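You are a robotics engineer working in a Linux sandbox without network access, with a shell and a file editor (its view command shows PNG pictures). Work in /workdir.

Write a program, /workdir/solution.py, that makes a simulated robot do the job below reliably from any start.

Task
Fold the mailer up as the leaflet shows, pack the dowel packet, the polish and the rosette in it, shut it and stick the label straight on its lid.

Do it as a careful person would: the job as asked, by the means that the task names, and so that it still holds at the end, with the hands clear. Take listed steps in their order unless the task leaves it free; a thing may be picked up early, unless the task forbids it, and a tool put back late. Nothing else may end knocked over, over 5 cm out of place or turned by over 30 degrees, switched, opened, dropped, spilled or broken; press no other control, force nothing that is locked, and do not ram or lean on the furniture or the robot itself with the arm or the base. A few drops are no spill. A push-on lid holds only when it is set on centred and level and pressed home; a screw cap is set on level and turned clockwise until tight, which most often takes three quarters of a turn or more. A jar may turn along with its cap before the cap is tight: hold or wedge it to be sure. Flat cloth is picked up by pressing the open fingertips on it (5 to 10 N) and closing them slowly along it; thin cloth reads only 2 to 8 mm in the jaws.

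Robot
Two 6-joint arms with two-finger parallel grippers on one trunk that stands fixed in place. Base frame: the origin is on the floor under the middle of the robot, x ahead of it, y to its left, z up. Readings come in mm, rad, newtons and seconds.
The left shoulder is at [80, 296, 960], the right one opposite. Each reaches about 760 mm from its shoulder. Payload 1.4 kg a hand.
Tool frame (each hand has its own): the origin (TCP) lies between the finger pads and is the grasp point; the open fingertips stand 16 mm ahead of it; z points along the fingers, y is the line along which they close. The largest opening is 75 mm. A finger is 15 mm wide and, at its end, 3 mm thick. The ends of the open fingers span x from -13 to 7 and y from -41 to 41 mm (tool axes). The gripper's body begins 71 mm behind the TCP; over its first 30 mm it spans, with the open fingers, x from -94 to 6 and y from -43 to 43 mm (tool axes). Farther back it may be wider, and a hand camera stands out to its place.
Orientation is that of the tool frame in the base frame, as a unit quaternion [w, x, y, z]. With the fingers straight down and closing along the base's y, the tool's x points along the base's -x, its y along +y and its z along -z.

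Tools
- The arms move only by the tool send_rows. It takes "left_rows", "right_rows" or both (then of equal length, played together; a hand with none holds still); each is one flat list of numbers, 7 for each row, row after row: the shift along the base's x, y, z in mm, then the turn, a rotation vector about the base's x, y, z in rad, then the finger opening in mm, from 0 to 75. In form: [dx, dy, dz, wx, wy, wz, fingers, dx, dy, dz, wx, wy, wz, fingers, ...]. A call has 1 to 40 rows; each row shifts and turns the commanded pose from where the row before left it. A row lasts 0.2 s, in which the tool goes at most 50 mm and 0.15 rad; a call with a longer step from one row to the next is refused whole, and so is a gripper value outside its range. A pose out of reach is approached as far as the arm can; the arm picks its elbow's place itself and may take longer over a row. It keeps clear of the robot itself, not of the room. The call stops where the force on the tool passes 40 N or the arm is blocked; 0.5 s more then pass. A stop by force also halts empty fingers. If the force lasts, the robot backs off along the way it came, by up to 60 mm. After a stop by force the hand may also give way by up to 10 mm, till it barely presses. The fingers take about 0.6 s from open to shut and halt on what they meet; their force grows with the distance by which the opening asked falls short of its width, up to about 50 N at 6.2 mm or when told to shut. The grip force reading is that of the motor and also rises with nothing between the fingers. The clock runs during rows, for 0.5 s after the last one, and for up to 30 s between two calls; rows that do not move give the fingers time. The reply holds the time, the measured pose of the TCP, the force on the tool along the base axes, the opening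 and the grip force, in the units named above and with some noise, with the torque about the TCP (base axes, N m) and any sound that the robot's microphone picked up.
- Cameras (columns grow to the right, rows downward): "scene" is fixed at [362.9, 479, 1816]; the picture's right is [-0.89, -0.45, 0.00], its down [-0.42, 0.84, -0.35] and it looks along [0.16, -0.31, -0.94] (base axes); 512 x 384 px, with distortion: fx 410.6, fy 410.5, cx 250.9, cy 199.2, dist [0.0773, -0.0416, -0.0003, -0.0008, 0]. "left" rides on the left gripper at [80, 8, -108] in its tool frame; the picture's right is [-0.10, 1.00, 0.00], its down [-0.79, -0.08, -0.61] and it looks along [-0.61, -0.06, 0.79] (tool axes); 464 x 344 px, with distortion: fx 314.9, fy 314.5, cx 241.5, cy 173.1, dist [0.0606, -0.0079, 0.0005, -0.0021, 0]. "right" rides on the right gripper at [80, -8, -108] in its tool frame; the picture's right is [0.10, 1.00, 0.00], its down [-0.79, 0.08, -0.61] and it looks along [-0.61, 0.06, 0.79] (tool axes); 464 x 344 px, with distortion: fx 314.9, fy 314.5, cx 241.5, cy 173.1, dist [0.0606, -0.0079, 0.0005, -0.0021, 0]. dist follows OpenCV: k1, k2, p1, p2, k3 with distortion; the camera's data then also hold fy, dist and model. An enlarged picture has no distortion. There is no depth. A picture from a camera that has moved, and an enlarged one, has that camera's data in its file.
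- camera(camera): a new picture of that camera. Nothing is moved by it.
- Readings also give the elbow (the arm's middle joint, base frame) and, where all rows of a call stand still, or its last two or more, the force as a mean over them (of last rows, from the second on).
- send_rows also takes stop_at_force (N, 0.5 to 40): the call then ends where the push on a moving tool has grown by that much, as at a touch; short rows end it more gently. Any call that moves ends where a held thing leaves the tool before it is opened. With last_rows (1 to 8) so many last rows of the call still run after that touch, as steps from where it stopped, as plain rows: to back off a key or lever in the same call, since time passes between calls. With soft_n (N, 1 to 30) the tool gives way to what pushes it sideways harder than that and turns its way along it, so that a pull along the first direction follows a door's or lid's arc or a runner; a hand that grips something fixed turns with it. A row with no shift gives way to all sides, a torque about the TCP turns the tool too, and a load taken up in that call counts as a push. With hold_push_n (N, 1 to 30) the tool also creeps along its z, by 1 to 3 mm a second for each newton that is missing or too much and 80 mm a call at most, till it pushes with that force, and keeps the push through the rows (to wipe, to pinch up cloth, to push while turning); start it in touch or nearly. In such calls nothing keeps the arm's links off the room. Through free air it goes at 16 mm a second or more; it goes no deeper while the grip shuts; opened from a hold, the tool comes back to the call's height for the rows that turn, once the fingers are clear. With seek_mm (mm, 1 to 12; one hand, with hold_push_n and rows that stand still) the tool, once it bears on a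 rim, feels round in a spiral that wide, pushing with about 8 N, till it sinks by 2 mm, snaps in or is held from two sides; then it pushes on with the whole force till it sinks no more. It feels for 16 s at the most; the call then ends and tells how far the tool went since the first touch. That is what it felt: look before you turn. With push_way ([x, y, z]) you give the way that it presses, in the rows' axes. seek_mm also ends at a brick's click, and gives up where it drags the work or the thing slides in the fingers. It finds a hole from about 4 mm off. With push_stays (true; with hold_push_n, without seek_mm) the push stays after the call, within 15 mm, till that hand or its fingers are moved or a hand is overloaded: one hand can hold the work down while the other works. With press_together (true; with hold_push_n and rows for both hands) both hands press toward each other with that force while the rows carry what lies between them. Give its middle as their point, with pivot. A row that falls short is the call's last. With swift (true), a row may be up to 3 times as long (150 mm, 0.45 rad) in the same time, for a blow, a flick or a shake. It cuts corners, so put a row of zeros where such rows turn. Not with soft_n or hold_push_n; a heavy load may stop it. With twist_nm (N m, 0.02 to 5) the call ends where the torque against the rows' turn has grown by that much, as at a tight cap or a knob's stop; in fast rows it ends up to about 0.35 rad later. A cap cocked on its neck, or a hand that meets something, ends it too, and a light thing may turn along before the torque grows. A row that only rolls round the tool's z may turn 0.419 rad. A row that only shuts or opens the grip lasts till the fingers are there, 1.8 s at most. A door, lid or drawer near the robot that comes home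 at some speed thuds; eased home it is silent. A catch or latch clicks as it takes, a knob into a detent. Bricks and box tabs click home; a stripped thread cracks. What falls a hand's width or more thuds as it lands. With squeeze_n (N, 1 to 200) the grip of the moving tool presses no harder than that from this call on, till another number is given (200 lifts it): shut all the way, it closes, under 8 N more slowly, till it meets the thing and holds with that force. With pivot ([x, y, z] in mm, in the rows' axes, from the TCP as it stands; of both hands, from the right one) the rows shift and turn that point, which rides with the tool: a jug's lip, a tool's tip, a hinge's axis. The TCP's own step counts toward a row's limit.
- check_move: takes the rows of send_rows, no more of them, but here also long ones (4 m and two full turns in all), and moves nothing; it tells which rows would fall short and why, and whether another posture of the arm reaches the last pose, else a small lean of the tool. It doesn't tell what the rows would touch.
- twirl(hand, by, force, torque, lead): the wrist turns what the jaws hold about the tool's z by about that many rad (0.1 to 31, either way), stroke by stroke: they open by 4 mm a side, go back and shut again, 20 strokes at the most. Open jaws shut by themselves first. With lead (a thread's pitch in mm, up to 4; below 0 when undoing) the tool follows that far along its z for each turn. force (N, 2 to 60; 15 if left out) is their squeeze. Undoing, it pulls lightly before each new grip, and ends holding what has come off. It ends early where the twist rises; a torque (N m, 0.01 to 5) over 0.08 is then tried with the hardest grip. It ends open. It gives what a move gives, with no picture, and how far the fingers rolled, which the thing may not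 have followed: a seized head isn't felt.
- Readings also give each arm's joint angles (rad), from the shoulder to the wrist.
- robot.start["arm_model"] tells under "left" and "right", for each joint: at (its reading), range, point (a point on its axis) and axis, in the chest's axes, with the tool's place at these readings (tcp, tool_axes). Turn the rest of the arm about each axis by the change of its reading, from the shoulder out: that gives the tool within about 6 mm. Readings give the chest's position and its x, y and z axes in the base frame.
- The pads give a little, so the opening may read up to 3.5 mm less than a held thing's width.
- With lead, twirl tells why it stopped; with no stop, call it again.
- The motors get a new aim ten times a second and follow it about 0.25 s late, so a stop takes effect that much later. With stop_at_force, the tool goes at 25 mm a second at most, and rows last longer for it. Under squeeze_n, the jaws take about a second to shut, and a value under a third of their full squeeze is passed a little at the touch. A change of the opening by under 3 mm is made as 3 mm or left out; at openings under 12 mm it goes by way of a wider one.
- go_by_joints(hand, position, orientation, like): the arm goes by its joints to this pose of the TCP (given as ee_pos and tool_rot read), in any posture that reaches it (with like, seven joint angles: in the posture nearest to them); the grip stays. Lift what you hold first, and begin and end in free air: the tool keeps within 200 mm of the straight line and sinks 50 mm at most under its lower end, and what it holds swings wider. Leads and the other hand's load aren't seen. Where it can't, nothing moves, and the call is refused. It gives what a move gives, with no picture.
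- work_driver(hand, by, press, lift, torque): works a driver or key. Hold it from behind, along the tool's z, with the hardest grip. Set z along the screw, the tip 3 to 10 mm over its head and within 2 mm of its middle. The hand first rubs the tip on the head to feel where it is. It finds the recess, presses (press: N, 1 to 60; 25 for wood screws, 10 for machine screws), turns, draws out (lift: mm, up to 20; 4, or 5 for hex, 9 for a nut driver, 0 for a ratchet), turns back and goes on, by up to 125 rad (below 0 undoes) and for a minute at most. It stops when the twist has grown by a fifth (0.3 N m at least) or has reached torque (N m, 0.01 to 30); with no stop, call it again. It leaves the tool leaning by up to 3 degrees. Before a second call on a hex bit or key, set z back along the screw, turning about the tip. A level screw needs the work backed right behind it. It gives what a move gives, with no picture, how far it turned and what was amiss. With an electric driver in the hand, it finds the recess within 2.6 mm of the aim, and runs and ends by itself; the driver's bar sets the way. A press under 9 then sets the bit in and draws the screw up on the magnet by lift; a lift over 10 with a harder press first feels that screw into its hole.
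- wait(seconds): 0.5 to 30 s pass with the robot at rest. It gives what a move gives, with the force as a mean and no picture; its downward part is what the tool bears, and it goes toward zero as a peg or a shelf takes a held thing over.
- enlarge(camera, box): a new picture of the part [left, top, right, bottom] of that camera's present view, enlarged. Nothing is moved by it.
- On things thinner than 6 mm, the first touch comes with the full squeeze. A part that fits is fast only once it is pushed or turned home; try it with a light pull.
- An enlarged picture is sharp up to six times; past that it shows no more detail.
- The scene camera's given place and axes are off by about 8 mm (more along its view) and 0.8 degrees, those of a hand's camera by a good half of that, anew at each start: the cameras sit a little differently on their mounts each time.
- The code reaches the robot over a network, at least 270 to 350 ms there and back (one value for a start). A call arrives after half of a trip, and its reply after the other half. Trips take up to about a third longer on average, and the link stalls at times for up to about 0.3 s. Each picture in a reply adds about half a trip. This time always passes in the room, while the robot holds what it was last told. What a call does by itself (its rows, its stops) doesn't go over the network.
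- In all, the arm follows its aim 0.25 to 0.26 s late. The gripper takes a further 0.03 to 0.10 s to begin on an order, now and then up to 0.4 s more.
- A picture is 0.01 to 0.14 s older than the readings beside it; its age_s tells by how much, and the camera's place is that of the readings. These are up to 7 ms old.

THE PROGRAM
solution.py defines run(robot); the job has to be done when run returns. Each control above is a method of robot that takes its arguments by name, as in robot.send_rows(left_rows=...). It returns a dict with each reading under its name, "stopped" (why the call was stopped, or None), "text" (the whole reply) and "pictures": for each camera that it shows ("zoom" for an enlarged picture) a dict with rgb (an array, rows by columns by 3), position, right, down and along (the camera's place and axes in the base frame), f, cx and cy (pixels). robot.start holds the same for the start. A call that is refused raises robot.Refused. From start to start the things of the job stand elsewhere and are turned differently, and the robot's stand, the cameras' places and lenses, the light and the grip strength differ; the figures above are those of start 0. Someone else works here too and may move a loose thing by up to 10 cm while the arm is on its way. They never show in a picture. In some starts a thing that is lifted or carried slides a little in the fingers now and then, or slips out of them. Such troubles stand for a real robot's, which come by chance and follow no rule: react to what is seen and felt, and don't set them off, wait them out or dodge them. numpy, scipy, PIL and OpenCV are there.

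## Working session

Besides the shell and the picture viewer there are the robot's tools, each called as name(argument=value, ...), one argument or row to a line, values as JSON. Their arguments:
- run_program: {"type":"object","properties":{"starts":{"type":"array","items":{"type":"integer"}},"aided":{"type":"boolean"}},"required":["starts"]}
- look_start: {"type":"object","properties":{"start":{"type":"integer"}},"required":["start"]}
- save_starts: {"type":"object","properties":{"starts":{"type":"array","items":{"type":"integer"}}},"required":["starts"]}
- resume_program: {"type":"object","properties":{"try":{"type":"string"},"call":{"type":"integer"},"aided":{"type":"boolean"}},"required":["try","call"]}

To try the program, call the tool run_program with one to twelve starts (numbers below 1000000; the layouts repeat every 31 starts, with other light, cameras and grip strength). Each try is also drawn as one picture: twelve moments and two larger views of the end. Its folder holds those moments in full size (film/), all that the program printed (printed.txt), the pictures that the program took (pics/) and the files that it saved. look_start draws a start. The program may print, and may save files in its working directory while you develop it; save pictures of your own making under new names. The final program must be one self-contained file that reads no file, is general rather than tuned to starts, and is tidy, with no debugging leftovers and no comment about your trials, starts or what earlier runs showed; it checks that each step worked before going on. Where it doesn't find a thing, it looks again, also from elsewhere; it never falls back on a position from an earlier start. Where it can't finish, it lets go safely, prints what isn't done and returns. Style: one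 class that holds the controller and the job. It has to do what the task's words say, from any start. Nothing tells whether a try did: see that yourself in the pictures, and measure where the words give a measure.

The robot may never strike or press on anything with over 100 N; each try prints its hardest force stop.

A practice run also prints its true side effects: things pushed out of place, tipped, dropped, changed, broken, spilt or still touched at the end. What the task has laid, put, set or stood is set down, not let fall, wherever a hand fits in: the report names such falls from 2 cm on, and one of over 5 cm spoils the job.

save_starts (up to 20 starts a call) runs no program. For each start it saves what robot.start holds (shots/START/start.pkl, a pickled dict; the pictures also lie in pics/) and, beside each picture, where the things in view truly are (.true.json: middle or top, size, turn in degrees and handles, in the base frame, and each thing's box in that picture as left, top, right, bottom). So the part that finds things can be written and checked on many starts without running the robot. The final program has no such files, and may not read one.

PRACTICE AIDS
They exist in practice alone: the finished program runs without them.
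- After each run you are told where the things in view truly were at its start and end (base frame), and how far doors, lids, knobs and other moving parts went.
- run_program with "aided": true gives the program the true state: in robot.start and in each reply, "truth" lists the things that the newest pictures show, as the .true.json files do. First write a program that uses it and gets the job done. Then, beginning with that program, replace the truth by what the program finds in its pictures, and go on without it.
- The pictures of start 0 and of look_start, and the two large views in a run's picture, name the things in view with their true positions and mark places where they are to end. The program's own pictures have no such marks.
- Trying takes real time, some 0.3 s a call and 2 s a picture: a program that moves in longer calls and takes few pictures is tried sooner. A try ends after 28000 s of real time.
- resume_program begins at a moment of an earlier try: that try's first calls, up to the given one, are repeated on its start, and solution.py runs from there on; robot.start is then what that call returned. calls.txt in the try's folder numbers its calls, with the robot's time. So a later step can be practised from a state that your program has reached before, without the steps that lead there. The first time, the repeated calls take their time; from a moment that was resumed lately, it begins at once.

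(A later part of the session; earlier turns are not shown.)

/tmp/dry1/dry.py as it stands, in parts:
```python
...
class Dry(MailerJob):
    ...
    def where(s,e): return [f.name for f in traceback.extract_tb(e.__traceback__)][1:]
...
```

```bash
mkdir -p /workdir/dev/planar; cd /workdir/dev/planar; cat > ps.py <<'E'
"""planar quasi-static model of the shut op"""
import numpy as np
R=np.radians
L,T=99.4,47.7
def U(a): return np.stack([-np.sin(R(a)),np.cos(R(a))])
def N(a): return np.stack([np.cos(R(a)),np.sin(R(a))])
def d(a,b): return (a*b).sum(0)
def cr(a,b): return a[0]*b[1]-a[1]*b[0]
def moment(a,mx,rest0,P,law):
    rest=np.maximum(.655*(mx-15.3),rest0)
    span=(np.maximum(rest,0)/.655+15.3-rest) if law==0 else 18
    return P*np.clip((a-rest)/span,-1,1)
def simulate(way,l0,t0,law,n=120,seed=0,W=1.2,mu=.6,mut=.5,err=2.,held=False,verbose=False,gain=.7):
    g=np.random.default_rng(seed)
    l=l0+g.normal(0,2,n);t=t0+g.normal(0,4,n);lr,tr=l.copy(),t.copy();lm,tm=l.copy(),t.copy();yb=np.zeros(n)
    Pl=g.uniform(130,200,n);Pt=Pl*.95*g.uniform(.8,1.1,n);C=g.uniform(2,5,(2,n));cal=g.normal(0,err,(2,n));rerr=g.normal(0,1.5,n)
    mu=mu*g.uniform(.85,1.15,n);mut=mut*g.uniform(.8,1.2,n)
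    if verbose: cal[:,0]=0;rerr[0]=0;C[:,0]=3.5;l[0]=lr[0]=l0;t[0]=tr[0]=t0;Pl[0]=170;Pt[0]=160
    p=way[0]['tip'][:,None]+cal;cmd=p.copy();extra=np.zeros((2,n));tilt=way[0]['tilt'];op=way[0]['op']
    s=np.zeros((2,n));last=None;margin=np.full(n,np.nan);lost=np.zeros(n,bool);k=12.;h=.012
    for w in way[1:]:
      for again in (0,1):
        new=w['tip'][:,None]+cal+C*(w['F'][:,None]+extra+g.normal(0,.5,(2,n)))
        if again:
            new=np.where(redo,new,cmd)
            if not redo.any(): break
        c0,ti0,op0=cmd,tilt,op;M=900
        for i in range(M):
            u=min(1,i/(.5*M));cmd=c0+(new-c0)*u;tilt=ti0+(w['tilt']-ti0)*u;op=op0+(w['op']-op0)*u
            H=np.stack([51.6+yb,54.5+0*yb]);ul,nl,ut,nt=U(l),N(l),U(l+t),N(l+t);A=H+L*ul;cl=N(tilt+rerr);up=U(tilt+rerr)
            f,r=p-op/2*cl,p+op/2*cl
            r1,r2=d(f-A,ut),d(A-r,ul);g1,g2=d(f-A,nt)-1.5,d(r-A,nl)-1.5
            n1=k*np.maximum(-g1,0)*(r1>0)*(r1<T)*(g1>-4);n2=k*np.maximum(-g2,0)*(r2>0)*(g2>-4)
            cur=np.stack([r1,r2])
            if last is not None: s=np.clip(s+k*(cur-last),-mu*np.stack([n1,n2]),mu*np.stack([n1,n2]))
            last=cur
            F1=-n1*nt+s[0]*ut;F2=-n2*nl-s[1]*ul
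            # apex against the fingers' inner faces
            dep=d(A-p,up);side=d(A-p,cl);n3=k*np.maximum(np.abs(side)-op/2+1.5,0)*(dep>0)*(np.abs(side)<op/2+3);F3=-np.sign(side)*n3*cl
            lm,tm=np.maximum(lm,l),np.maximum(tm,t)
            Ql=cr(f-H,F1)+cr(r-H,F2)+cr(A-H,F3)-moment(l,lm,lr,Pl,law);Qt=cr(f-A,F1)-moment(t,tm,tr,Pt,law)
            Ft=F1+F2+F3;fr=mut*np.maximum(W-Ft[1],0)
            if not held: yb=yb+h*np.sign(Ft[0])*np.maximum(np.abs(Ft[0])-fr,0)
            l=l+np.degrees(h*Ql/90**2);t=t+np.degrees(h*Qt/35**2)
            p=p+h*((cmd-p)/C-Ft)*1.5
            E=A+T*ut;hit=np.isnan(margin)&(E[1]<54.5);margin[hit]=(E[0]-1.5-yb+50.1)[hit]
        lag=w['tip'][:,None]+cal-p
        if not again or 1:
            e=extra+gain*lag/(C+.3);e*=np.minimum(1,3/np.linalg.norm(e,axis=0));extra=e if not again else np.where(redo,e,extra)
        redo=np.linalg.norm(lag,axis=0)>w.get('tol',12)
      if verbose: print(w['a'],'l %.0f t %.0f yb %.1f r %.0f %.0f n %.1f %.1f s %.1f %.1f F'%(l[0],t[0],yb[0],r1[0],r2[0],n1[0],n2[0],s[0,0],s[1,0]),Ft[:,0].round(1),w['F'].round(1),'lag',lag[:,0].round(1),'op %.0f'%op,'| t',np.percentile(t,[10,50,90]).round(),'l',np.percentile(l,[10,50,90]).round(),'yb',np.percentile(yb,[10,90]).round())
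    return margin,tm,yb
def report(name,*a,**k):
    out=[]
    for law in (0,1):
        m,tm,yb=simulate(*a,law,**k);ok=m>.5
        out.append(f"law{law} in {ok.mean():.2f} tmax {np.percentile(tm[ok],[10,50,90,97]).round() if ok.any() else ''} never {np.isnan(m).mean():.2f}")
    print(name,*out,flush=True)
def way_of(marks,l0,t0,P=150):
    way=[]
    for l,t,r,tilt,slack,F in marks:
        A=np.array([51.6,54.5])+L*U(l);pad=A+r*U(l+t)+1.5*N(l+t);cl=N(tilt)
        op=min(((A+1.5*N(l)-pad)@N(l))/(cl@N(l))+slack,72)
        if F is None:
            push=moment(t,t,t0,P,1)/r;F=-N(l)*moment(l,l,l0,P,1)/75-push*(N(l+t)+.3*N(l))
        way.append(dict(tip=pad+op/2*cl,op=op,tilt=tilt,F=np.array(F,float),a=(round(l),round(t))))
    return [{**way[0],'tip':way[0]['tip']+[0,10],'F':np.zeros(2)}]+way
if __name__=='__main__':
    for t0,peak in((89,122),(72,122),(72,114)):
        l0=8
        marks=[(l0,t0,22,0,8,None),(l0+6,t0+6,22,0,4,None)]+[(a,np.interp(a,(25,41,53,62,70),np.array((106,117,122,122,116))-122+peak),np.interp(a,(25,48,70),(24,30,25)),np.interp(a,(20,55),(0,25)),0,None) for a in np.linspace(25,70,8)]
        w=way_of(marks,l0,t0);simulate(w,l0,t0,1,verbose=True,W=.4 if t0==89 else 1.2,n=60);report((t0,peak),w,l0,t0,n=60)
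E
time python3 ps.py
```

```text
(8, 89) l 8 t 89 yb 0.0 r 23 2 n 0.0 0.0 s 0.0 0.0 F [ 0. -0.] [-0. -0.] lag [0.9 0.1] op 32 | t [85. 90. 95.] l [ 6.  8. 11.] yb [0. 0.]
(14, 95) l 14 t 95 yb 0.0 r 23 7 n 2.2 0.0 s 0.7 0.0 F [ 0.  -2.3] [-0.6 -2.5] lag [1.2 0.5] op 28 | t [90. 95. 99.] l [12. 14. 17.] yb [-0.  0.]
(25, 106) l 25 t 101 yb 0.0 r 23 13 n 4.7 0.0 s 2.3 0.0 F [ 0.9 -5.1] [ 0.6 -6. ] lag [ 0.4 -1.6] op 27 | t [ 97. 102. 107.] l [22. 25. 27.] yb [-0.  0.]
(31, 110) l 33 t 105 yb 0.2 r 23 17 n 6.0 0.0 s 2.6 0.0 F [ 2.7 -6. ] [ 1.4 -5.6] lag [ 1.1 -1.5] op 28 | t [ 99. 105. 111.] l [30. 33. 36.] yb [-0.  0.]
(38, 115) l 39 t 105 yb 5.0 r 23 18 n 5.6 0.0 s 2.6 0.0 F [ 3.  -5.4] [ 2.  -4.8] lag [-2.7 -4.3] op 30 | t [100. 106. 113.] l [36. 40. 45.] yb [-0.  5.]
(44, 118) l 48 t 102 yb 9.4 r 26 20 n 4.3 3.1 s -0.3 0.9 F [ 2.5 -4.7] [ 2.4 -4. ] lag [-1.  -0.3] op 31 | t [ 98. 106. 113.] l [42. 47. 54.] yb [-0. 15.]
(51, 121) l 56 t 100 yb 10.9 r 25 20 n 3.6 5.2 s -2.2 1.0 F [ 2.1 -4.3] [ 2.8 -3.5] lag [0.1 0.3] op 31 | t [ 95. 104. 112.] l [48. 53. 60.] yb [ 0. 21.]
(57, 122) l 64 t 96 yb 16.9 r 23 20 n 2.6 4.1 s -1.6 0.6 F [ 1.7 -3.3] [ 3.4 -3.1] lag [-3.8  3.7] op 31 | t [ 91. 101. 110.] l [57. 62. 66.] yb [ 6. 24.]
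(64, 121) l 73 t 90 yb 19.3 r 20 22 n 0.6 2.8 s -0.4 1.7 F [ 1.5 -3. ] [ 4.  -2.9] lag [-5.6  7.5] op 32 | t [ 86.  94. 101.] l [66. 69. 73.] yb [12. 24.]
(70, 116) l 76 t 90 yb 19.7 r 21 25 n 0.4 2.6 s -0.2 1.6 F [ 1.3 -2.8] [ 4.7 -2.9] lag [-9.   4.2] op 35 | t [85. 90. 95.] l [73. 76. 81.] yb [14. 24.]
(89, 122) law0 in 1.00 tmax [115. 120. 126. 127.] never 0.00 law1 in 0.42 tmax [111. 114. 120. 121.] never 0.00
(8, 72) l 8 t 72 yb 0.0 r 23 -4 n 0.1 0.0 s -0.0 0.0 F [ 0.  -0.1] [-0. -0.] lag [ 0.9 -0.1] op 30 | t [68. 73. 78.] l [ 6.  8. 11.] yb [0. 0.]
(14, 78) l 15 t 78 yb 0.0 r 23 1 n 2.2 0.0 s 0.2 0.0 F [-0.1 -2.2] [-1.2 -2.6] lag [2.9 1.1] op 27 | t [73. 79. 82.] l [12. 15. 18.] yb [-0.  0.]
(25, 106) l 25 t 89 yb 0.0 r 23 9 n 6.7 0.0 s 0.8 0.0 F [ 2.1 -6.4] [ 0.7 -6.3] lag [ 2.8 -5.5] op 27 | t [84. 90. 97.] l [23. 26. 28.] yb [-1.  0.]
(31, 110) l 33 t 100 yb 0.9 r 23 15 n 7.3 0.0 s 2.0 0.0 F [ 3.6 -6.7] [ 1.4 -5.6] lag [ 1.9 -2.6] op 28 | t [ 88. 100. 108.] l [31. 34. 38.] yb [-1.  1.]
(38, 115) l 40 t 104 yb 7.1 r 23 18 n 6.4 0.0 s 2.6 0.0 F [ 3.6 -5.9] [ 2.  -4.8] lag [-3.6 -3.2] op 30 | t [ 89. 104. 115.] l [38. 40. 48.] yb [-0.  7.]
(44, 118) l 52 t 95 yb 13.0 r 23 18 n 5.4 0.0 s 2.1 0.0 F [ 3.4 -4.7] [ 2.4 -4. ] lag [-1.   0.8] op 31 | t [ 84. 104. 117.] l [43. 48. 58.] yb [ 1. 19.]
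(51, 121) l 62 t 83 yb 20.2 r 23 16 n 3.7 0.7 s 0.5 -0.0 F [ 2.3 -3.2] [ 2.8 -3.5] lag [-1.1  5.2] op 31 | t [ 79.  96. 118.] l [48. 56. 63.] yb [ 1. 28.]
(57, 122) l 68 t 80 yb 25.8 r 22 16 n 3.4 3.0 s -2.1 -1.4 F [ 1.5 -2.3] [ 3.4 -3.1] lag [-6.7  6. ] op 31 | t [ 74.  87. 118.] l [54. 65. 70.] yb [ 2. 30.]
(64, 121) l 73 t 74 yb 25.8 r 21 16 n 0.8 2.2 s -0.5 1.1 F [ 1.3 -2.5] [ 4.  -2.9] lag [-6.4  5.5] op 32 | t [ 72.  81. 109.] l [64. 70. 73.] yb [ 8. 30.]
(70, 116) l 75 t 73 yb 25.8 r 23 19 n 0.4 2.2 s -0.2 1.0 F [ 0.9 -2.4] [ 4.7 -2.9] lag [-8.9  1.4] op 35 | t [69. 77. 88.] l [74. 76. 80.] yb [16. 30.]
(72, 122) law0 in 0.73 tmax [113. 118. 122. 122.] never 0.03 law1 in 0.32 tmax [113. 117. 122. 125.] never 0.00
(8, 72) l 8 t 72 yb 0.0 r 23 -4 n 0.1 0.0 s -0.0 0.0 F [ 0.  -0.1] [-0. -0.] lag [ 0.9 -0.1] op 30 | t [68. 73. 78.] l [ 6.  8. 11.] yb [0. 0.]
(14, 78) l 15 t 78 yb 0.0 r 23 1 n 2.2 0.0 s 0.2 0.0 F [-0.1 -2.2] [-1.2 -2.6] lag [2.9 1.1] op 27 | t [73. 79. 82.] l [12. 15. 18.] yb [-0.  0.]
(25, 98) l 27 t 88 yb 0.0 r 23 9 n 6.0 0.0 s 1.0 0.0 F [ 1.6 -5.8] [-0.  -6.8] lag [ 3.3 -1.8] op 27 | t [83. 88. 94.] l [24. 27. 29.] yb [-1.  0.]
(31, 102) l 34 t 93 yb 0.9 r 23 13 n 7.0 0.0 s 1.1 0.0 F [ 3.4 -6.2] [ 0.8 -6.2] lag [ 2.7 -0.8] op 29 | t [ 85.  95. 102.] l [32. 35. 38.] yb [-1.  1.]
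(38, 107) l 41 t 94 yb 7.5 r 23 15 n 6.4 0.0 s 1.3 0.0 F [ 3.5 -5.5] [ 1.6 -5.4] lag [-3.5 -3. ] op 31 | t [ 84.  95. 105.] l [38. 42. 47.] yb [-0.  7.]
(44, 110) l 52 t 87 yb 12.7 r 23 16 n 5.1 0.0 s 1.3 0.0 F [ 3.  -4.4] [ 2.1 -4.7] lag [-1.8  0.6] op 33 | t [ 82.  95. 108.] l [45. 50. 56.] yb [ 1. 16.]
(51, 113) l 61 t 82 yb 17.0 r 23 17 n 3.5 0.0 s 1.1 0.0 F [ 2.1 -3. ] [ 2.7 -4.2] lag [-1.9  4.6] op 33 | t [ 79.  89. 103.] l [53. 58. 63.] yb [ 5. 23.]
(57, 114) l 67 t 78 yb 23.2 r 23 16 n 2.2 0.0 s 0.8 0.0 F [ 1.4 -1.9] [ 3.3 -3.9] lag [-6.6  6.6] op 33 | t [74. 81. 95.] l [61. 66. 70.] yb [15. 28.]
(64, 113) l 72 t 75 yb 23.2 r 23 17 n 1.0 2.2 s -0.6 0.7 F [ 1.1 -2.4] [ 4.  -3.7] lag [-7.   5.1] op 34 | t [70. 78. 87.] l [68. 71. 73.] yb [16. 29.]
(70, 108) l 74 t 73 yb 23.2 r 24 19 n 0.2 2.2 s -0.1 1.2 F [ 0.8 -2.4] [ 4.7 -3.8] lag [-8.9  0.7] op 36 | t [67. 74. 79.] l [73. 75. 77.] yb [17. 29.]
(72, 114) law0 in 0.62 tmax [110. 112. 116. 118.] never 0.03 law1 in 0.03 tmax [113. 117. 120. 121.] never 0.00
real	0m16.872s
user	0m16.432s
sys	0m0.030s
```

```bash
cd /workdir/dev; wc -l src/*.py; tail -n 60 /tmp/dry1/out.txt | cut -c1-220; ps aux | grep -c dry.py
```

```text
   451 src/10_head.py
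   373 src/20_arm.py
   250 src/30_vision.py
   147 src/40_find.py
   132 src/45_inspect.py
   235 src/50_plan.py
   335 src/60_fold.py
   300 src/70_do.py
   294 src/80_job.py
  2517 total
1  @2[409, 209, 13]  ltfw:l 6  rtfw:r 9  ltl:l 12 @1[454, 194, -9]  rtbw:l -4  rtfw:r 3 @1[319, 314, 81]  titlfe:r 6 @1[364, 359, 88]  titlbe:r -3  titrbe:l -4  titrfe:l 3  stbwu:r 12 @1[379, 269, 246]  stfwu:l 5  ltlow:
2   ltfw:l 4  rtfw:r 13  ltl:l 13  rtbw:l -3 @2[404, -22, 249]  rtfw:r -2  titlbe:l -3  titlfe:l 13  titrbe:r 11  titrfe:r 13  stbwu:r 12  stfwu:r 13  ltlow:l 11  ctlow:l 8  ltrow:r 7 @1[449, 83, 249]  ctrow:r 10  rtlow:
3  @1[450, 208, 5]  ltfw:l -11  rtfw:r 11  ltl:l 12  rtbw:l -6  rtfw:r -11 @1[315, 193, 87]  titlbe:r -3  titlfe:r 10  titrbe:l 12  titrfe:l 13  stbwu:l 2  stfwu:l 5  ltlow:r 13  ltrow:l 11  ctrow:l -3 @1[405, 238, -85] 
4  @2[433, 194, -111]  ltfw:l -10  rtfw:l 9 FAIL there is no place at which the hands reach the mailer ['fold_once', 'relocate']  | 194s cpu 61
5   ltfw:l -0  rtfw:l 4  ltl:r 13 @1[526, 135, 36]  rtbw:l 8 @0[526, 135, 36] @0[526, 135, 36]  rtfw:r -25  titlbe:r -10  titlfe:r -1 @1[406, 135, -114]  titrbe:r 11  titrfe:r 11  stbwu:r 12  stfwu:l 12  ltlow:l 11  ctlo
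6  @1[509, 164, 1]  ltfw:l -6  rtfw:r 14  ltl:l 11  rtbw:l 4  rtfw:r -4 @2[419, -16, -89]  titlbe:l -1  titlfe:l 13  titrbe:r 11  titrfe:r 15  stbwu:l 13  stfwu:r 12  ltlow:l 11  ctlow:l 10  ltrow:r 11  ctrow:r 7  rtlow:
7   ltfw:l -8 FAIL there is no place at which the hands reach the mailer ['fold_once', 'relocate']  | 76s cpu 25
8   ltfw:l 7  rtfw:l 13  ltl:r 13
2
```

```bash
cd /workdir/dev; cat src/60_fold.py
```

```text
    # ---------------------------------------------------------------- the ways of the fingers

    @staticmethod
    def base_area(xs=(-70, 70), ys=(-36, 36)):
        return [(*xs, *ys, 0)]

    @staticmethod
    def side_areas(angles):
        """Where the side walls can be held down while they lie flat."""
        return [(s * inner, s * outer, -38, 38, drawback) for side, s in SIDES.items()
                for inner, outer, drawback in ((103, 140, 2), (158, 190, 3))
                if angles[f"{side} outer wall"] < 4 and bend_of(angles, side) < 8]

    def scoop_work(self, angles, name):
        """The pad of an open finger catches the far edge of a row of flat panels and lifts them round a crease."""
        panel = PANELS[name]
        push, reach = -panel["out"], ROWS[name][1]

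        def script(across, tilt, lean, flip):
            R = pusher(push, tilt, lean, flip)
            hinge = (panel["hinge"] + across * panel["axis"] + flip * 35 * R[:, 1]) * [1, 1, 0] + sole(R, 70) * Z
            way = [stop(hinge - (reach + 5) * push + height * Z, R, 70) for height in (40, 0)]
            for angle in np.linspace(0, 40, 6):
                tipped = turn(panel["axis"], angle)
                force = tipped @ (5 * push + (angle > 0) * panel["moment"] / reach * Z)
                way.append(stop(hinge - reach * tipped @ push, R, 70, {name: angle}, force))
            return way

        choices = [(abs(lean) / 8 + (tilt - 5) / 6, across, tilt, lean, flip) for across, tilt, lean, flip in
                   product((-27, 27), (5, 14), (-24, -12, 0, 12, 24), (1, -1))]
        return self.lay_out(angles, [name], script, choices, self.presses(self.base_area()))

    def crease_work(self, angles, side):
        """The shut fingers raise a side wall, bend its upper part over the ears and press that down outside them."""
        s, names = SIDES[side], [f"{side} {part}" for part in ("outer wall", "wall top", "inner wall")]
        # The three creases' angles, the fingertips' distance from the last one, and their push.
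        marks = [(92, 20, 6, 34, 1.5), (92, 38, 8, 36, 2), (92, 56, 10, 34, 2), (92, 72, 10, 28, 2), (90, 84, 10, 26, 2.5),
                 (74, 72, 8, 23, 1.5), (60, 84, 10, 22, 2), (46, 98, 10, 22, 2.5), (32, 110, 10, 22, 2.5),
                 (17, 122, 10, 22, 3), (2, 138, 10, 22, 3)]

        def script(across, tilt, lean, flip):
            way = self.swing_way(angles, names[0], 88, -s * across, (tilt, -10), lean, flip)
            R = pusher(-s * X, 17, lean, flip)
            for *folds, reach, push in marks:
                folds = dict(zip(names, folds))
                tip, normal = touching({**angles, **folds}, names[2], vec(s * (153 + reach), across, 0), R, 0)
                way.append(stop(tip, R, 0, folds, push * normal))
            return way + [stop(tip - 25 * normal, R), stop(tip - 25 * normal + 25 * s * X + 20 * Z, R)]

        choices = [(lean / 10 + (45 - tilt) / 5 + abs(y) / 12, y, tilt, -s * lean, flip) for y, tilt, lean, flip in
                   product((-24, -12, 0), (45, 35), (5, 15, 25, 35), (1, -1))]
        return self.lay_out(angles, row_and_ears(side), script, choices, self.presses(self.base_area((-10 * s, -70 * s))))

    def notch_work(self, angles):
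        """The fingers spread in the front wall's notch and lift the wall."""
        hinge = PANELS["front wall"]["hinge"]

        def script(share, lean, flip):
            R = pusher(X, 0, lean, flip)
            way = [stop(vec(0, -105, height), R) for height in (40, 0)]
            for angle in np.linspace(0, 45, 6):
                tipped = turn(X, -angle)
                grip = hinge + tipped @ (-46 * Y)
                held = turn(X, -share * angle)
                way.append(stop(grip + held @ vec(0, -6.4, -1.5), held @ R, 18, {"front wall": angle},
                                tipped @ Z * min(angle / 8, 1) * PANELS["front wall"]["moment"] / 46))
            return way

        choices = [(10 * (0.6 - share) + abs(lean) / 3, share, lean, flip)
                   for share, lean, flip in product((0.6, 0.4, 0.2), (-2, -8, -15), (1, -1))]
        return self.lay_out(angles, ["front wall"], script, choices, self.presses(self.base_area(ys=(-30, 15))))

    @staticmethod
    def swing_way(angles, name, top, across, tilts, lean, flip):
        """The shut fingers go under the end of a raised row of panels and push it round its first crease."""
        panel, rest, (last, length, near) = PANELS[name], angles[name], ROWS[name]
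        way = []
        for angle in rest + (top - rest) * np.linspace(0, 1, int((top - rest) / 14) + 3) ** 1.2:
            reach = np.interp(angle, (75, 120), (length - 13, near))
            point = (panel["hinge"] + across * panel["axis"] + reach * panel["out"]) * [1, 1, 0]
            chain = [n for n in PANELS[last]["chain"]
                     if name in PANELS[n]["chain"] and (point - PANELS[n]["hinge"]) @ panel["out"] > 0]
            R = pusher(-panel["out"], np.interp(angle, (45, 130), tilts), lean, flip)
            push = spring(name, rest, angle) / (reach + 3)
            folds = {**bowed(angles, chain[:-1], point, push), name: angle}
            tip, normal = touching({**angles, **folds}, chain[0], point, R, 0)
            tip[2] = max(tip[2], 1.5 + sole(R))
            way.append(stop(tip, R, 0, folds, push * normal))
        first = way[0]
        outside = first["tip"] + np.interp(rest, (15, 60), (26, 14)) * panel["out"] + 14 * max(-cos(rest), 0) * Z
        return [stop(outside + 45 * Z + 8 * panel["out"], first["R"]), stop(outside, first["R"])] + way

    def swing_work(self, angles, name, top):
        areas = self.side_areas(angles) + ([] if top > 130 else self.base_area())
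        offsets = (-75, -30, 30, 75) if name == "front wall" else (-52, 0, 52)
        choices = [(abs(lean) / 10 + abs(tilts[0] - 45) / 5, across, tilts, lean, flip) for across, tilts, lean, flip in
                   product(offsets, ((45, 45), (45, 20), (35, 0)), (-35, -15, 0, 15, 35), (1, -1))]
        return self.lay_out(angles, [name], partial(self.swing_way, angles, name, top), choices, self.presses(areas))

    @staticmethod
    def upright(angles):
        """How far the back wall may rise without bringing the wings into the way of a side wall that is still straight."""
        straight = any(bend_of(angles, side) < 55 for side in SIDES)
        return max(89 - 0.53 * angles["lid"], 80) if straight else 90

    def lean_work(self, angles):
        """A back wall that has risen too far is pushed back by way of its lid."""
        def script(across, tilt, lean, flip):
            R, way = pusher(Y, tilt, lean, flip), []
            for share in np.linspace(-0.1, 1, 6):
                folds = {"back wall": angles["back wall"] + share * (self.upright(angles) - 18 - angles["back wall"]),
                         "lid": angles["lid"] - 9 * share}
                tip, normal = touching({**angles, **folds}, "lid", vec(across, 185, CARD), R, 0)
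                way.append(stop(tip, R, 0, folds, abs(share) * normal))
            return [stop(way[0]["tip"] - 12 * Y - back * R[:, 2], R) for back in (45, 0)] + way

        choices = [(abs(lean) / 10 + abs(across) / 40, across, tilt, lean, flip)
                   for across, tilt, lean, flip in product((-45, 0, 45), (35, 45, 55), (-30, -15, 0, 15, 30), (1, -1))]
        return self.lay_out(angles, ["lid"], script, choices, self.presses(self.base_area() + self.side_areas(angles)))

    def upright_work(self, angles, name):
        """A creased wall that has been pushed back is pushed upright: the back wall by way of a wing of its lid."""
        if name == "front wall":
            return self.swing_work(angles, name, 93)

        def script(side, tilt, lean, flip):
            R, way = pusher(-Y, tilt, -SIDES[side] * lean, flip), []
            for angle in np.linspace(angles[name] - 3, self.upright(angles) + 1, 6):
                tip, normal = touching({**angles, name: angle}, f"{side} wing", vec(SIDES[side] * 106, 165, 0), R, 0)
                way.append(stop(tip, R, 0, {name: angle}, 0.4 * normal))
            return [stop(way[0]["tip"] + 10 * Y - back * R[:, 2], R) for back in (45, 0)] + way

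        choices = [(abs(lean - 50) / 10, side, tilt, lean, flip)
                   for side, tilt, lean, flip in product(SIDES, (-10, 5, 20, 35), (20, 35, 50, 65), (1, -1))]
        return self.lay_out(angles, [name], script, choices, self.presses(self.base_area() + self.side_areas(angles)))

    @staticmethod
    def flap_way(angles, name, top, along, reach, lever, gives, slope, veer, roll):
        """The shut fingers sweep an ear or a wing round toward the panel that bears it, which gives way a little."""
        panel, rest, wall = PANELS[name], angles[name], PANELS[name]["parent"]
        point, inward = vec(panel["hinge"][0], along, 0) + reach * panel["out"], -PANELS[wall]["out"]
        way = []
        for angle in np.linspace(rest, top, 10):
            give = np.interp(angle - rest, (0, 15), (0, 1)) * np.interp(angle, (20, 90, 150), gives)
            folds = {name: angle, wall: angles[wall] + give}
            R = tool_axes(-panel["out"] * cos(slope) - Z * sin(slope), inward) @ turn(Z, roll)
            R = turn(cross(panel["out"], inward), np.interp(angle, (30, 130), veer)) @ R
            tip, normal = touching({**angles, **folds}, name, point, R, 0)
            way.append(stop(tip, R, 0, folds, normal * spring(name, rest, angle) / lever))
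        first = way[0]
        outside = first["tip"] + 10 * (panel["out"] * sin(rest) - inward * cos(rest))
        return [stop(outside - back * first["R"][:, 2], first["R"]) for back in (55, 0)] + way

    @staticmethod
    def flap_choices(slopes, veers):
        return [(abs(slope - slopes[2]) / 15 + abs(veer[0] - veers[0][0]) / 10 + (roll % 180 > 0), slope, veer, roll)
                for slope, veer, roll in product(slopes, veers, range(0, 360, 45))]

    def ear_work(self, angles, name):
        script = partial(self.flap_way, angles, name, 158, 1.05 * PANELS[name]["hinge"][1], 31, 31, (6, 0, -10))
        choices = self.flap_choices((30, 42, 55, 70), ((0, 0), (0, 30), (-20, -20), (-20, 10), (15, 35)))
        return self.lay_out(angles, [name], script, choices, self.presses(self.base_area() + self.side_areas(angles)))

    def wing_work(self, angles, name):
        """The other hand clamps a wall, where the lid may come to lean on it."""
        script = partial(self.flap_way, angles, name, 163, 153, 30, 24, (13, 0, -17))
        choices = self.flap_choices((22, 31, 40, 50), ((15, 35), (25, 25), (25, 50), (10, 10), (0, 30)))
        cards = [card_points({**angles, name: angle}) for angle in np.linspace(angles[name], 163, 10)]
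        return dict(self.lay_out(angles, [name], script, choices), holds=self.clear_of([self.clamps(SIDES, True)], cards))

    def roll_work(self, angles, side):
        """One finger raises a creased side wall and backs it, while the other pushes its inner part over and down."""
        s, names = SIDES[side], [f"{side} {part}" for part in ("outer wall", "wall top", "inner wall")]
        outer, top, inner = (angles[name] for name in names)
        # The two upper creases' angles, the pad's distance from the last one, the hand's least tilt, the push.
        steps = [*np.linspace((top, inner, 38, 10, 0), (80, 70, 43, 10, 2.2), 6),
                 (76, 86, 38, 5, 2.4), (68, 104, 32, 0, 2.4), (64, 116, 27, 0, 2.4)]

        def script(across, flatter, lean, flip):
            way, steep = [], np.interp(top + inner, (55, 80), (60, 50)) - flatter
            for angle in np.linspace(outer - 3, 89, 5):
                R = pusher(-s * X, np.interp(angle, (40, 80), (45, steep)), lean, flip)
                pad, normal = touching({**angles, names[0]: angle}, names[0], vec(s * 133, across, 0), R, -flip)
                way.append(stop(pad + flip * 37 * R[:, 1], R, 74, {names[0]: angle}, normal * (angle - outer) / 35))
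            for *folds, reach, least, push in steps:
                folds, point = dict(zip(names, (89, *folds))), vec(s * (153 + reach), across, 0)
                x, _, z = placed({**angles, **folds}, names[2], point)
                slant = max(least, heading((96 - s * x, z - 41)))
                R = pusher(-s * X, slant, lean, flip)
                pad, normal = touching({**angles, **folds}, names[2], point, R, flip)
                opening = (max(95 - s * pad[0], 0) + 1) / cos(slant)
                way.append(stop(pad - flip * opening / 2 * R[:, 1], R, opening, folds, normal * push - 2 * s * X))
            first = way[0]
            start = [stop(first["tip"] + 8 * s * X - back * first["R"][:, 2], first["R"], 74) for back in (50, 0)]
            return start + way + [stop(way[-1]["tip"] - 55 * R[:, 2], R, 24, folds)]

        choices = [(lean / 10 + abs(y) / 12 + flatter / 2, y, flatter, -s * lean, flip) for y, flatter, lean, flip in
                   product((-24, -12, 0, 12), (0, 5), (5, 15, 25, 35), (1, -1))]
        return self.lay_out(angles, row_and_ears(side), script, choices, self.presses(self.base_area((-10 * s, -70 * s))),
                            *[self.clamps([OTHER[side]])] * int(locked(angles, OTHER[side])))

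    def tuck_work(self, angles, top):
        """While the other hand holds the lid, the shut fingers push the tuck round, at first by its edge."""
        rest = angles["tuck"]

        def script(across, tilt, lean, flip):
            R, way = pusher(Y, tilt, lean, flip), []
            for angle in np.linspace(rest, top, 11):
                tip, normal = touching({**angles, "tuck": angle}, "tuck", vec(across, 237, 0), R, 0)
                way.append(stop(tip, R, 0, {"tuck": angle}, normal * spring("tuck", rest, angle) / 23))
            outside = way[0]["tip"] - 10 * unit(way[0]["force"])
            return [stop(outside + back * (Z - 0.4 * R[:, 2]), R) for back in (35, 0)] + way

        choices = [(abs(lean) / 10 + abs(across) / 20 + abs(tilt - 35) / 4, across, tilt, lean, flip) for across, tilt, lean, flip in
                   product((-30, 0, 30), (20, 28, 35, 45), (-30, -15, 0, 15, 30), (1, -1))]
        return self.lay_out(angles, ["tuck"], script, choices, self.clamps(lid=panel_frames(angles)["lid"]))

    def shut_work(self, angles):
        """The fingers straddle the crease between lid and tuck and bring it down, the tuck bent in to pass the front wall."""
        upright = 90 - angles["back wall"]
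        start = angles["lid"] - upright
        # The lid's and the tuck's angles, a pad's distance from the crease between them, and the slack in the jaws.
        marks = [(start, angles["tuck"], 22, 8), (start + 6, angles["tuck"] + 6, 22, 4)]
        marks += [(a, np.interp(a, (25, 41, 53, 62, 70), (106, 117, 122, 122, 116)), np.interp(a, (25, 48, 70), (24, 30, 25)), 0)
                  for a in np.linspace(np.clip(start + 12, 25, 62), 70, 8)]
        marks += [(71, 100, 32, None), (80, 96, 26, None), (89, 90, 22, None)]

        def script(tilts, lean, flip):
            way = []
            for lid, tuck, reach, slack in marks:
                folds = {"lid": lid + upright, "tuck": tuck}
                frames, R = panel_frames({**angles, **folds}), pusher(Y, np.interp(lid, (20, 55), tilts), lean, flip)
                (top, on_top), (front, on_front), closing = frames["lid"], frames["tuck"], flip * R[:, 1]
                force = top[:, 2] * spring("lid", angles["lid"], folds["lid"]) / 75
                if slack is None:
                    opening, tip = 56, top @ vec(0, 204 - reach, 0) + on_top - 28 * closing
                else:
                    pad, push = front @ vec(0, 204 + reach, 0) + on_front, spring("tuck", angles["tuck"], tuck) / reach
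                    opening = (on_top - pad) @ top[:, 2] / (closing @ top[:, 2]) + slack
                    tip, force = pad + opening / 2 * closing, force + push * (front[:, 2] + 0.3 * top[:, 2])
                way.append(stop(tip - 7 * abs(sin(lean)) * R[:, 2], R, opening, folds, force))
            above = [{**way[0], "tip": way[0]["tip"] + height * Z, "force": 0 * Z} for height in (45, 8)]
            return above + way + [{**way[-1], "tip": tip + 50 * Z}]

        choices = [(abs(lean) / 5 + abs(tilts[1] - 25) / 5 + (tilts[0] + 10) / 5, tilts, lean, flip) for tilts, lean, flip in
                   product(((-10, 15), (-10, 25), (0, 15), (0, 25)), (-20, -10, 0, 10, 20), (1, -1))]
        return self.lay_out(angles, ["lid"], script, choices)

    def grips(self, name):
        """Headings and leans in which the right hand can take a thing off the table, with their room to spare."""
        thing, (length, width, _) = self.things[name], THINGS[name]
        found = np.array(list(product(thing["yaw"] + np.arange(0, 360, 90 if width else 15), range(10, 61, 5))))
        tips, Rs = (np.array(part) for part in zip(*(grip_pose(thing["middle"] * [1, 1, 0] + TABLE * Z, *grip) for grip in found)))
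        q, slack = self.solve("right", np.stack([tips, tips + 70 * Z], 1), Rs[:, None])
        self.map_room(without=name)
        gaps = self.gaps(self.balls("right", q, 72.0), *self.surroundings("right")[:2]) + 9 * (np.arange(len(RADII)) < 6)
        self.map_room()
        spare = np.minimum(gaps.min((1, 2)), 60 * slack.min(1) - 3)
        return found[spare > 2], np.minimum(spare[spare > 2], 10)

    def pack_work(self, angles, name):
        """The right hand, leaning away from the lid, sets a thing down in the tray, clear of what is packed."""
        (length, width, height), (grips, spare), rng = THINGS[name], self.grips(name), np.random.default_rng(2)
        if not len(grips):
            raise Failure(f"the {name} is out of reach")
        card, packed = cKDTree(card_points(angles)), cKDTree(np.concatenate([[1e3 * Z], *self.packed.values()]))

        def script(x, y, heading, lean, grip, yaw):
            tip, R = grip_pose(vec(x, y, CARD + 1 + length / 2 * abs(sin(lean - grip[1]))), heading, lean)
            opening = (length if abs(cos(yaw - heading)) > 0.5 or not width else width) + 9
            return [stop(tip + share * (Z - lean / 90 * Y), R, opening) for share in (95, 65, 40, 20, 0)]

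        choices = []
        for n in rng.integers(len(grips), size=1500):
            x, y, heading, lean = rng.normal((*SPOTS[name], 0, grips[n, 1]), (6, 5, 12 if width else 20, 8))
            settings = x, y, heading, lean, grips[n], heading + self.things[name]["yaw"] - grips[n, 0]
            way, body = script(*settings), block((x, y), THINGS[name], settings[-1]) + (CARD - TABLE) * Z
            balls = np.array([s["tip"] + (HAND[:, :3] + np.outer(HAND[:, 3], Y) * s["opening"] / 2) @ s["R"].T for s in way])
            over_floor = balls[..., 2] > 15
            gap = min((card.query(balls)[0] - HAND[:, 4])[over_floor].min(), (packed.query(balls)[0] - HAND[:, 4]).min() + 3,
                      packed.query(body)[0].min(), *(np.r_[70, 49] - body[:, :2].max(0)), *(body[:, :2].min(0) + [70, 46]))
            if gap > 0 and abs(lean - grips[n, 1]) < 16:
                choices.append((20 - 2 * min(gap, 6) - spare[n] / 2 + abs(lean - grips[n, 1]) / 5
                                + np.hypot(*(vec(x, y) - SPOTS[name])) / 4 - 5, *settings))
        if not choices:
            raise Failure(f"there is no room for the {name}")
        return dict(self.lay_out(angles, ["base"], script, sorted(choices, key=lambda choice: choice[0])[:120]), hands=["right"])

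    def peel_way(self, tilt, lean, flip):
        """The fingertips' places on their way round the label's free end and up off the feeder, and the hand's axes."""
        middle, yaw = self.label
        inward = -turn(Z, yaw) @ X
        marks = np.array([(-45, 45), (-30, 0), (0, 0), (9, 22), (15, 36), (21, 50), (21, 85)])
        return middle + (LABEL[1] / 2 - OVERHANG) * inward + marks @ [inward, Z], pusher(inward, tilt, lean, flip)

    @staticmethod
    def lay_way(side, grip, reach=OVERHANG, aside=0.0, skew=0.0):
        """The label's far edge goes onto the lid, the rest is lowered round that edge, and the open jaws draw back."""
        ahead, R = side * Y, pusher(side * Y, 52, grip[1] + skew, grip[2])
        far = LABEL_SPOT + LABEL[1] / 2 * ahead - aside * cross(Z, ahead)
        tips = [far + reach * (Z * sin(slope) - ahead * cos(slope)) + height * Z
                for slope, height in ((38, 60), (38, 22), (38, 0), (23, 0), (11, 0), (3, 0))]
        opened = tips[-1] + 8 * grip[2] * R[:, 1]
        return [stop(tip, R) for tip in tips] + [stop(opened - back * ahead + up * Z, R, 16)
                                                 for back, up in ((0, 0), (30, 0), (50, 45))]

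    def label_grips(self):
        """The hand that best reaches the label on its feeder, and the grips in which it can take it, with their drawbacks."""
        found = []
        for hand, *grip in product(SIDES, (44, 52, 60), (-20, 0, 20), (1, -1)):
            q, slack = self.solve(hand, *self.peel_way(*grip))
            gaps = self.gaps(self.balls(hand, q, 34.0), *self.surroundings(hand)[:2])[:, 22:]
            spare = min(gaps.min(), 80 * slack.min() - 4, 10)
            if spare > 0:
                found.append((10 - spare + abs(grip[0] - 52) / 4 + abs(grip[1]) / 5, hand, grip))
        if not found:
            raise Failure("the label is out of reach")
        return min(found)[1], [(drawback, grip) for drawback, hand, grip in found if hand == min(found)[1]]

    def label_work(self, angles, hand, grips):
        """A hand lays the label on the lid, from the front or from behind."""
        choices = [(drawback, side, grip) for drawback, grip in grips for side in (1, -1)]
        return dict(self.lay_out(angles, ["base"], self.lay_way, choices), hands=[hand])

    def dab_work(self, angles, middle):
        """Both fingertips press the label down, from one end to the other."""
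        def script(side, lean, flip):
            R = pusher(X, 0, lean, flip)
            tips = [middle + side * y * Y + sole(R) * Z for y in (30, 10, -10, -30)]
            return [stop(tip, R, 28) for tip in (tips[0] + 45 * Z, *tips, tips[-1] + 45 * Z)]

        choices = [(abs(lean) / 10 + (side < 0), side, lean, flip)
                   for side, lean, flip in product((1, -1), range(-45, 46, 15), (1, -1))]
        return self.lay_out(angles, ["base"], script, choices)
```

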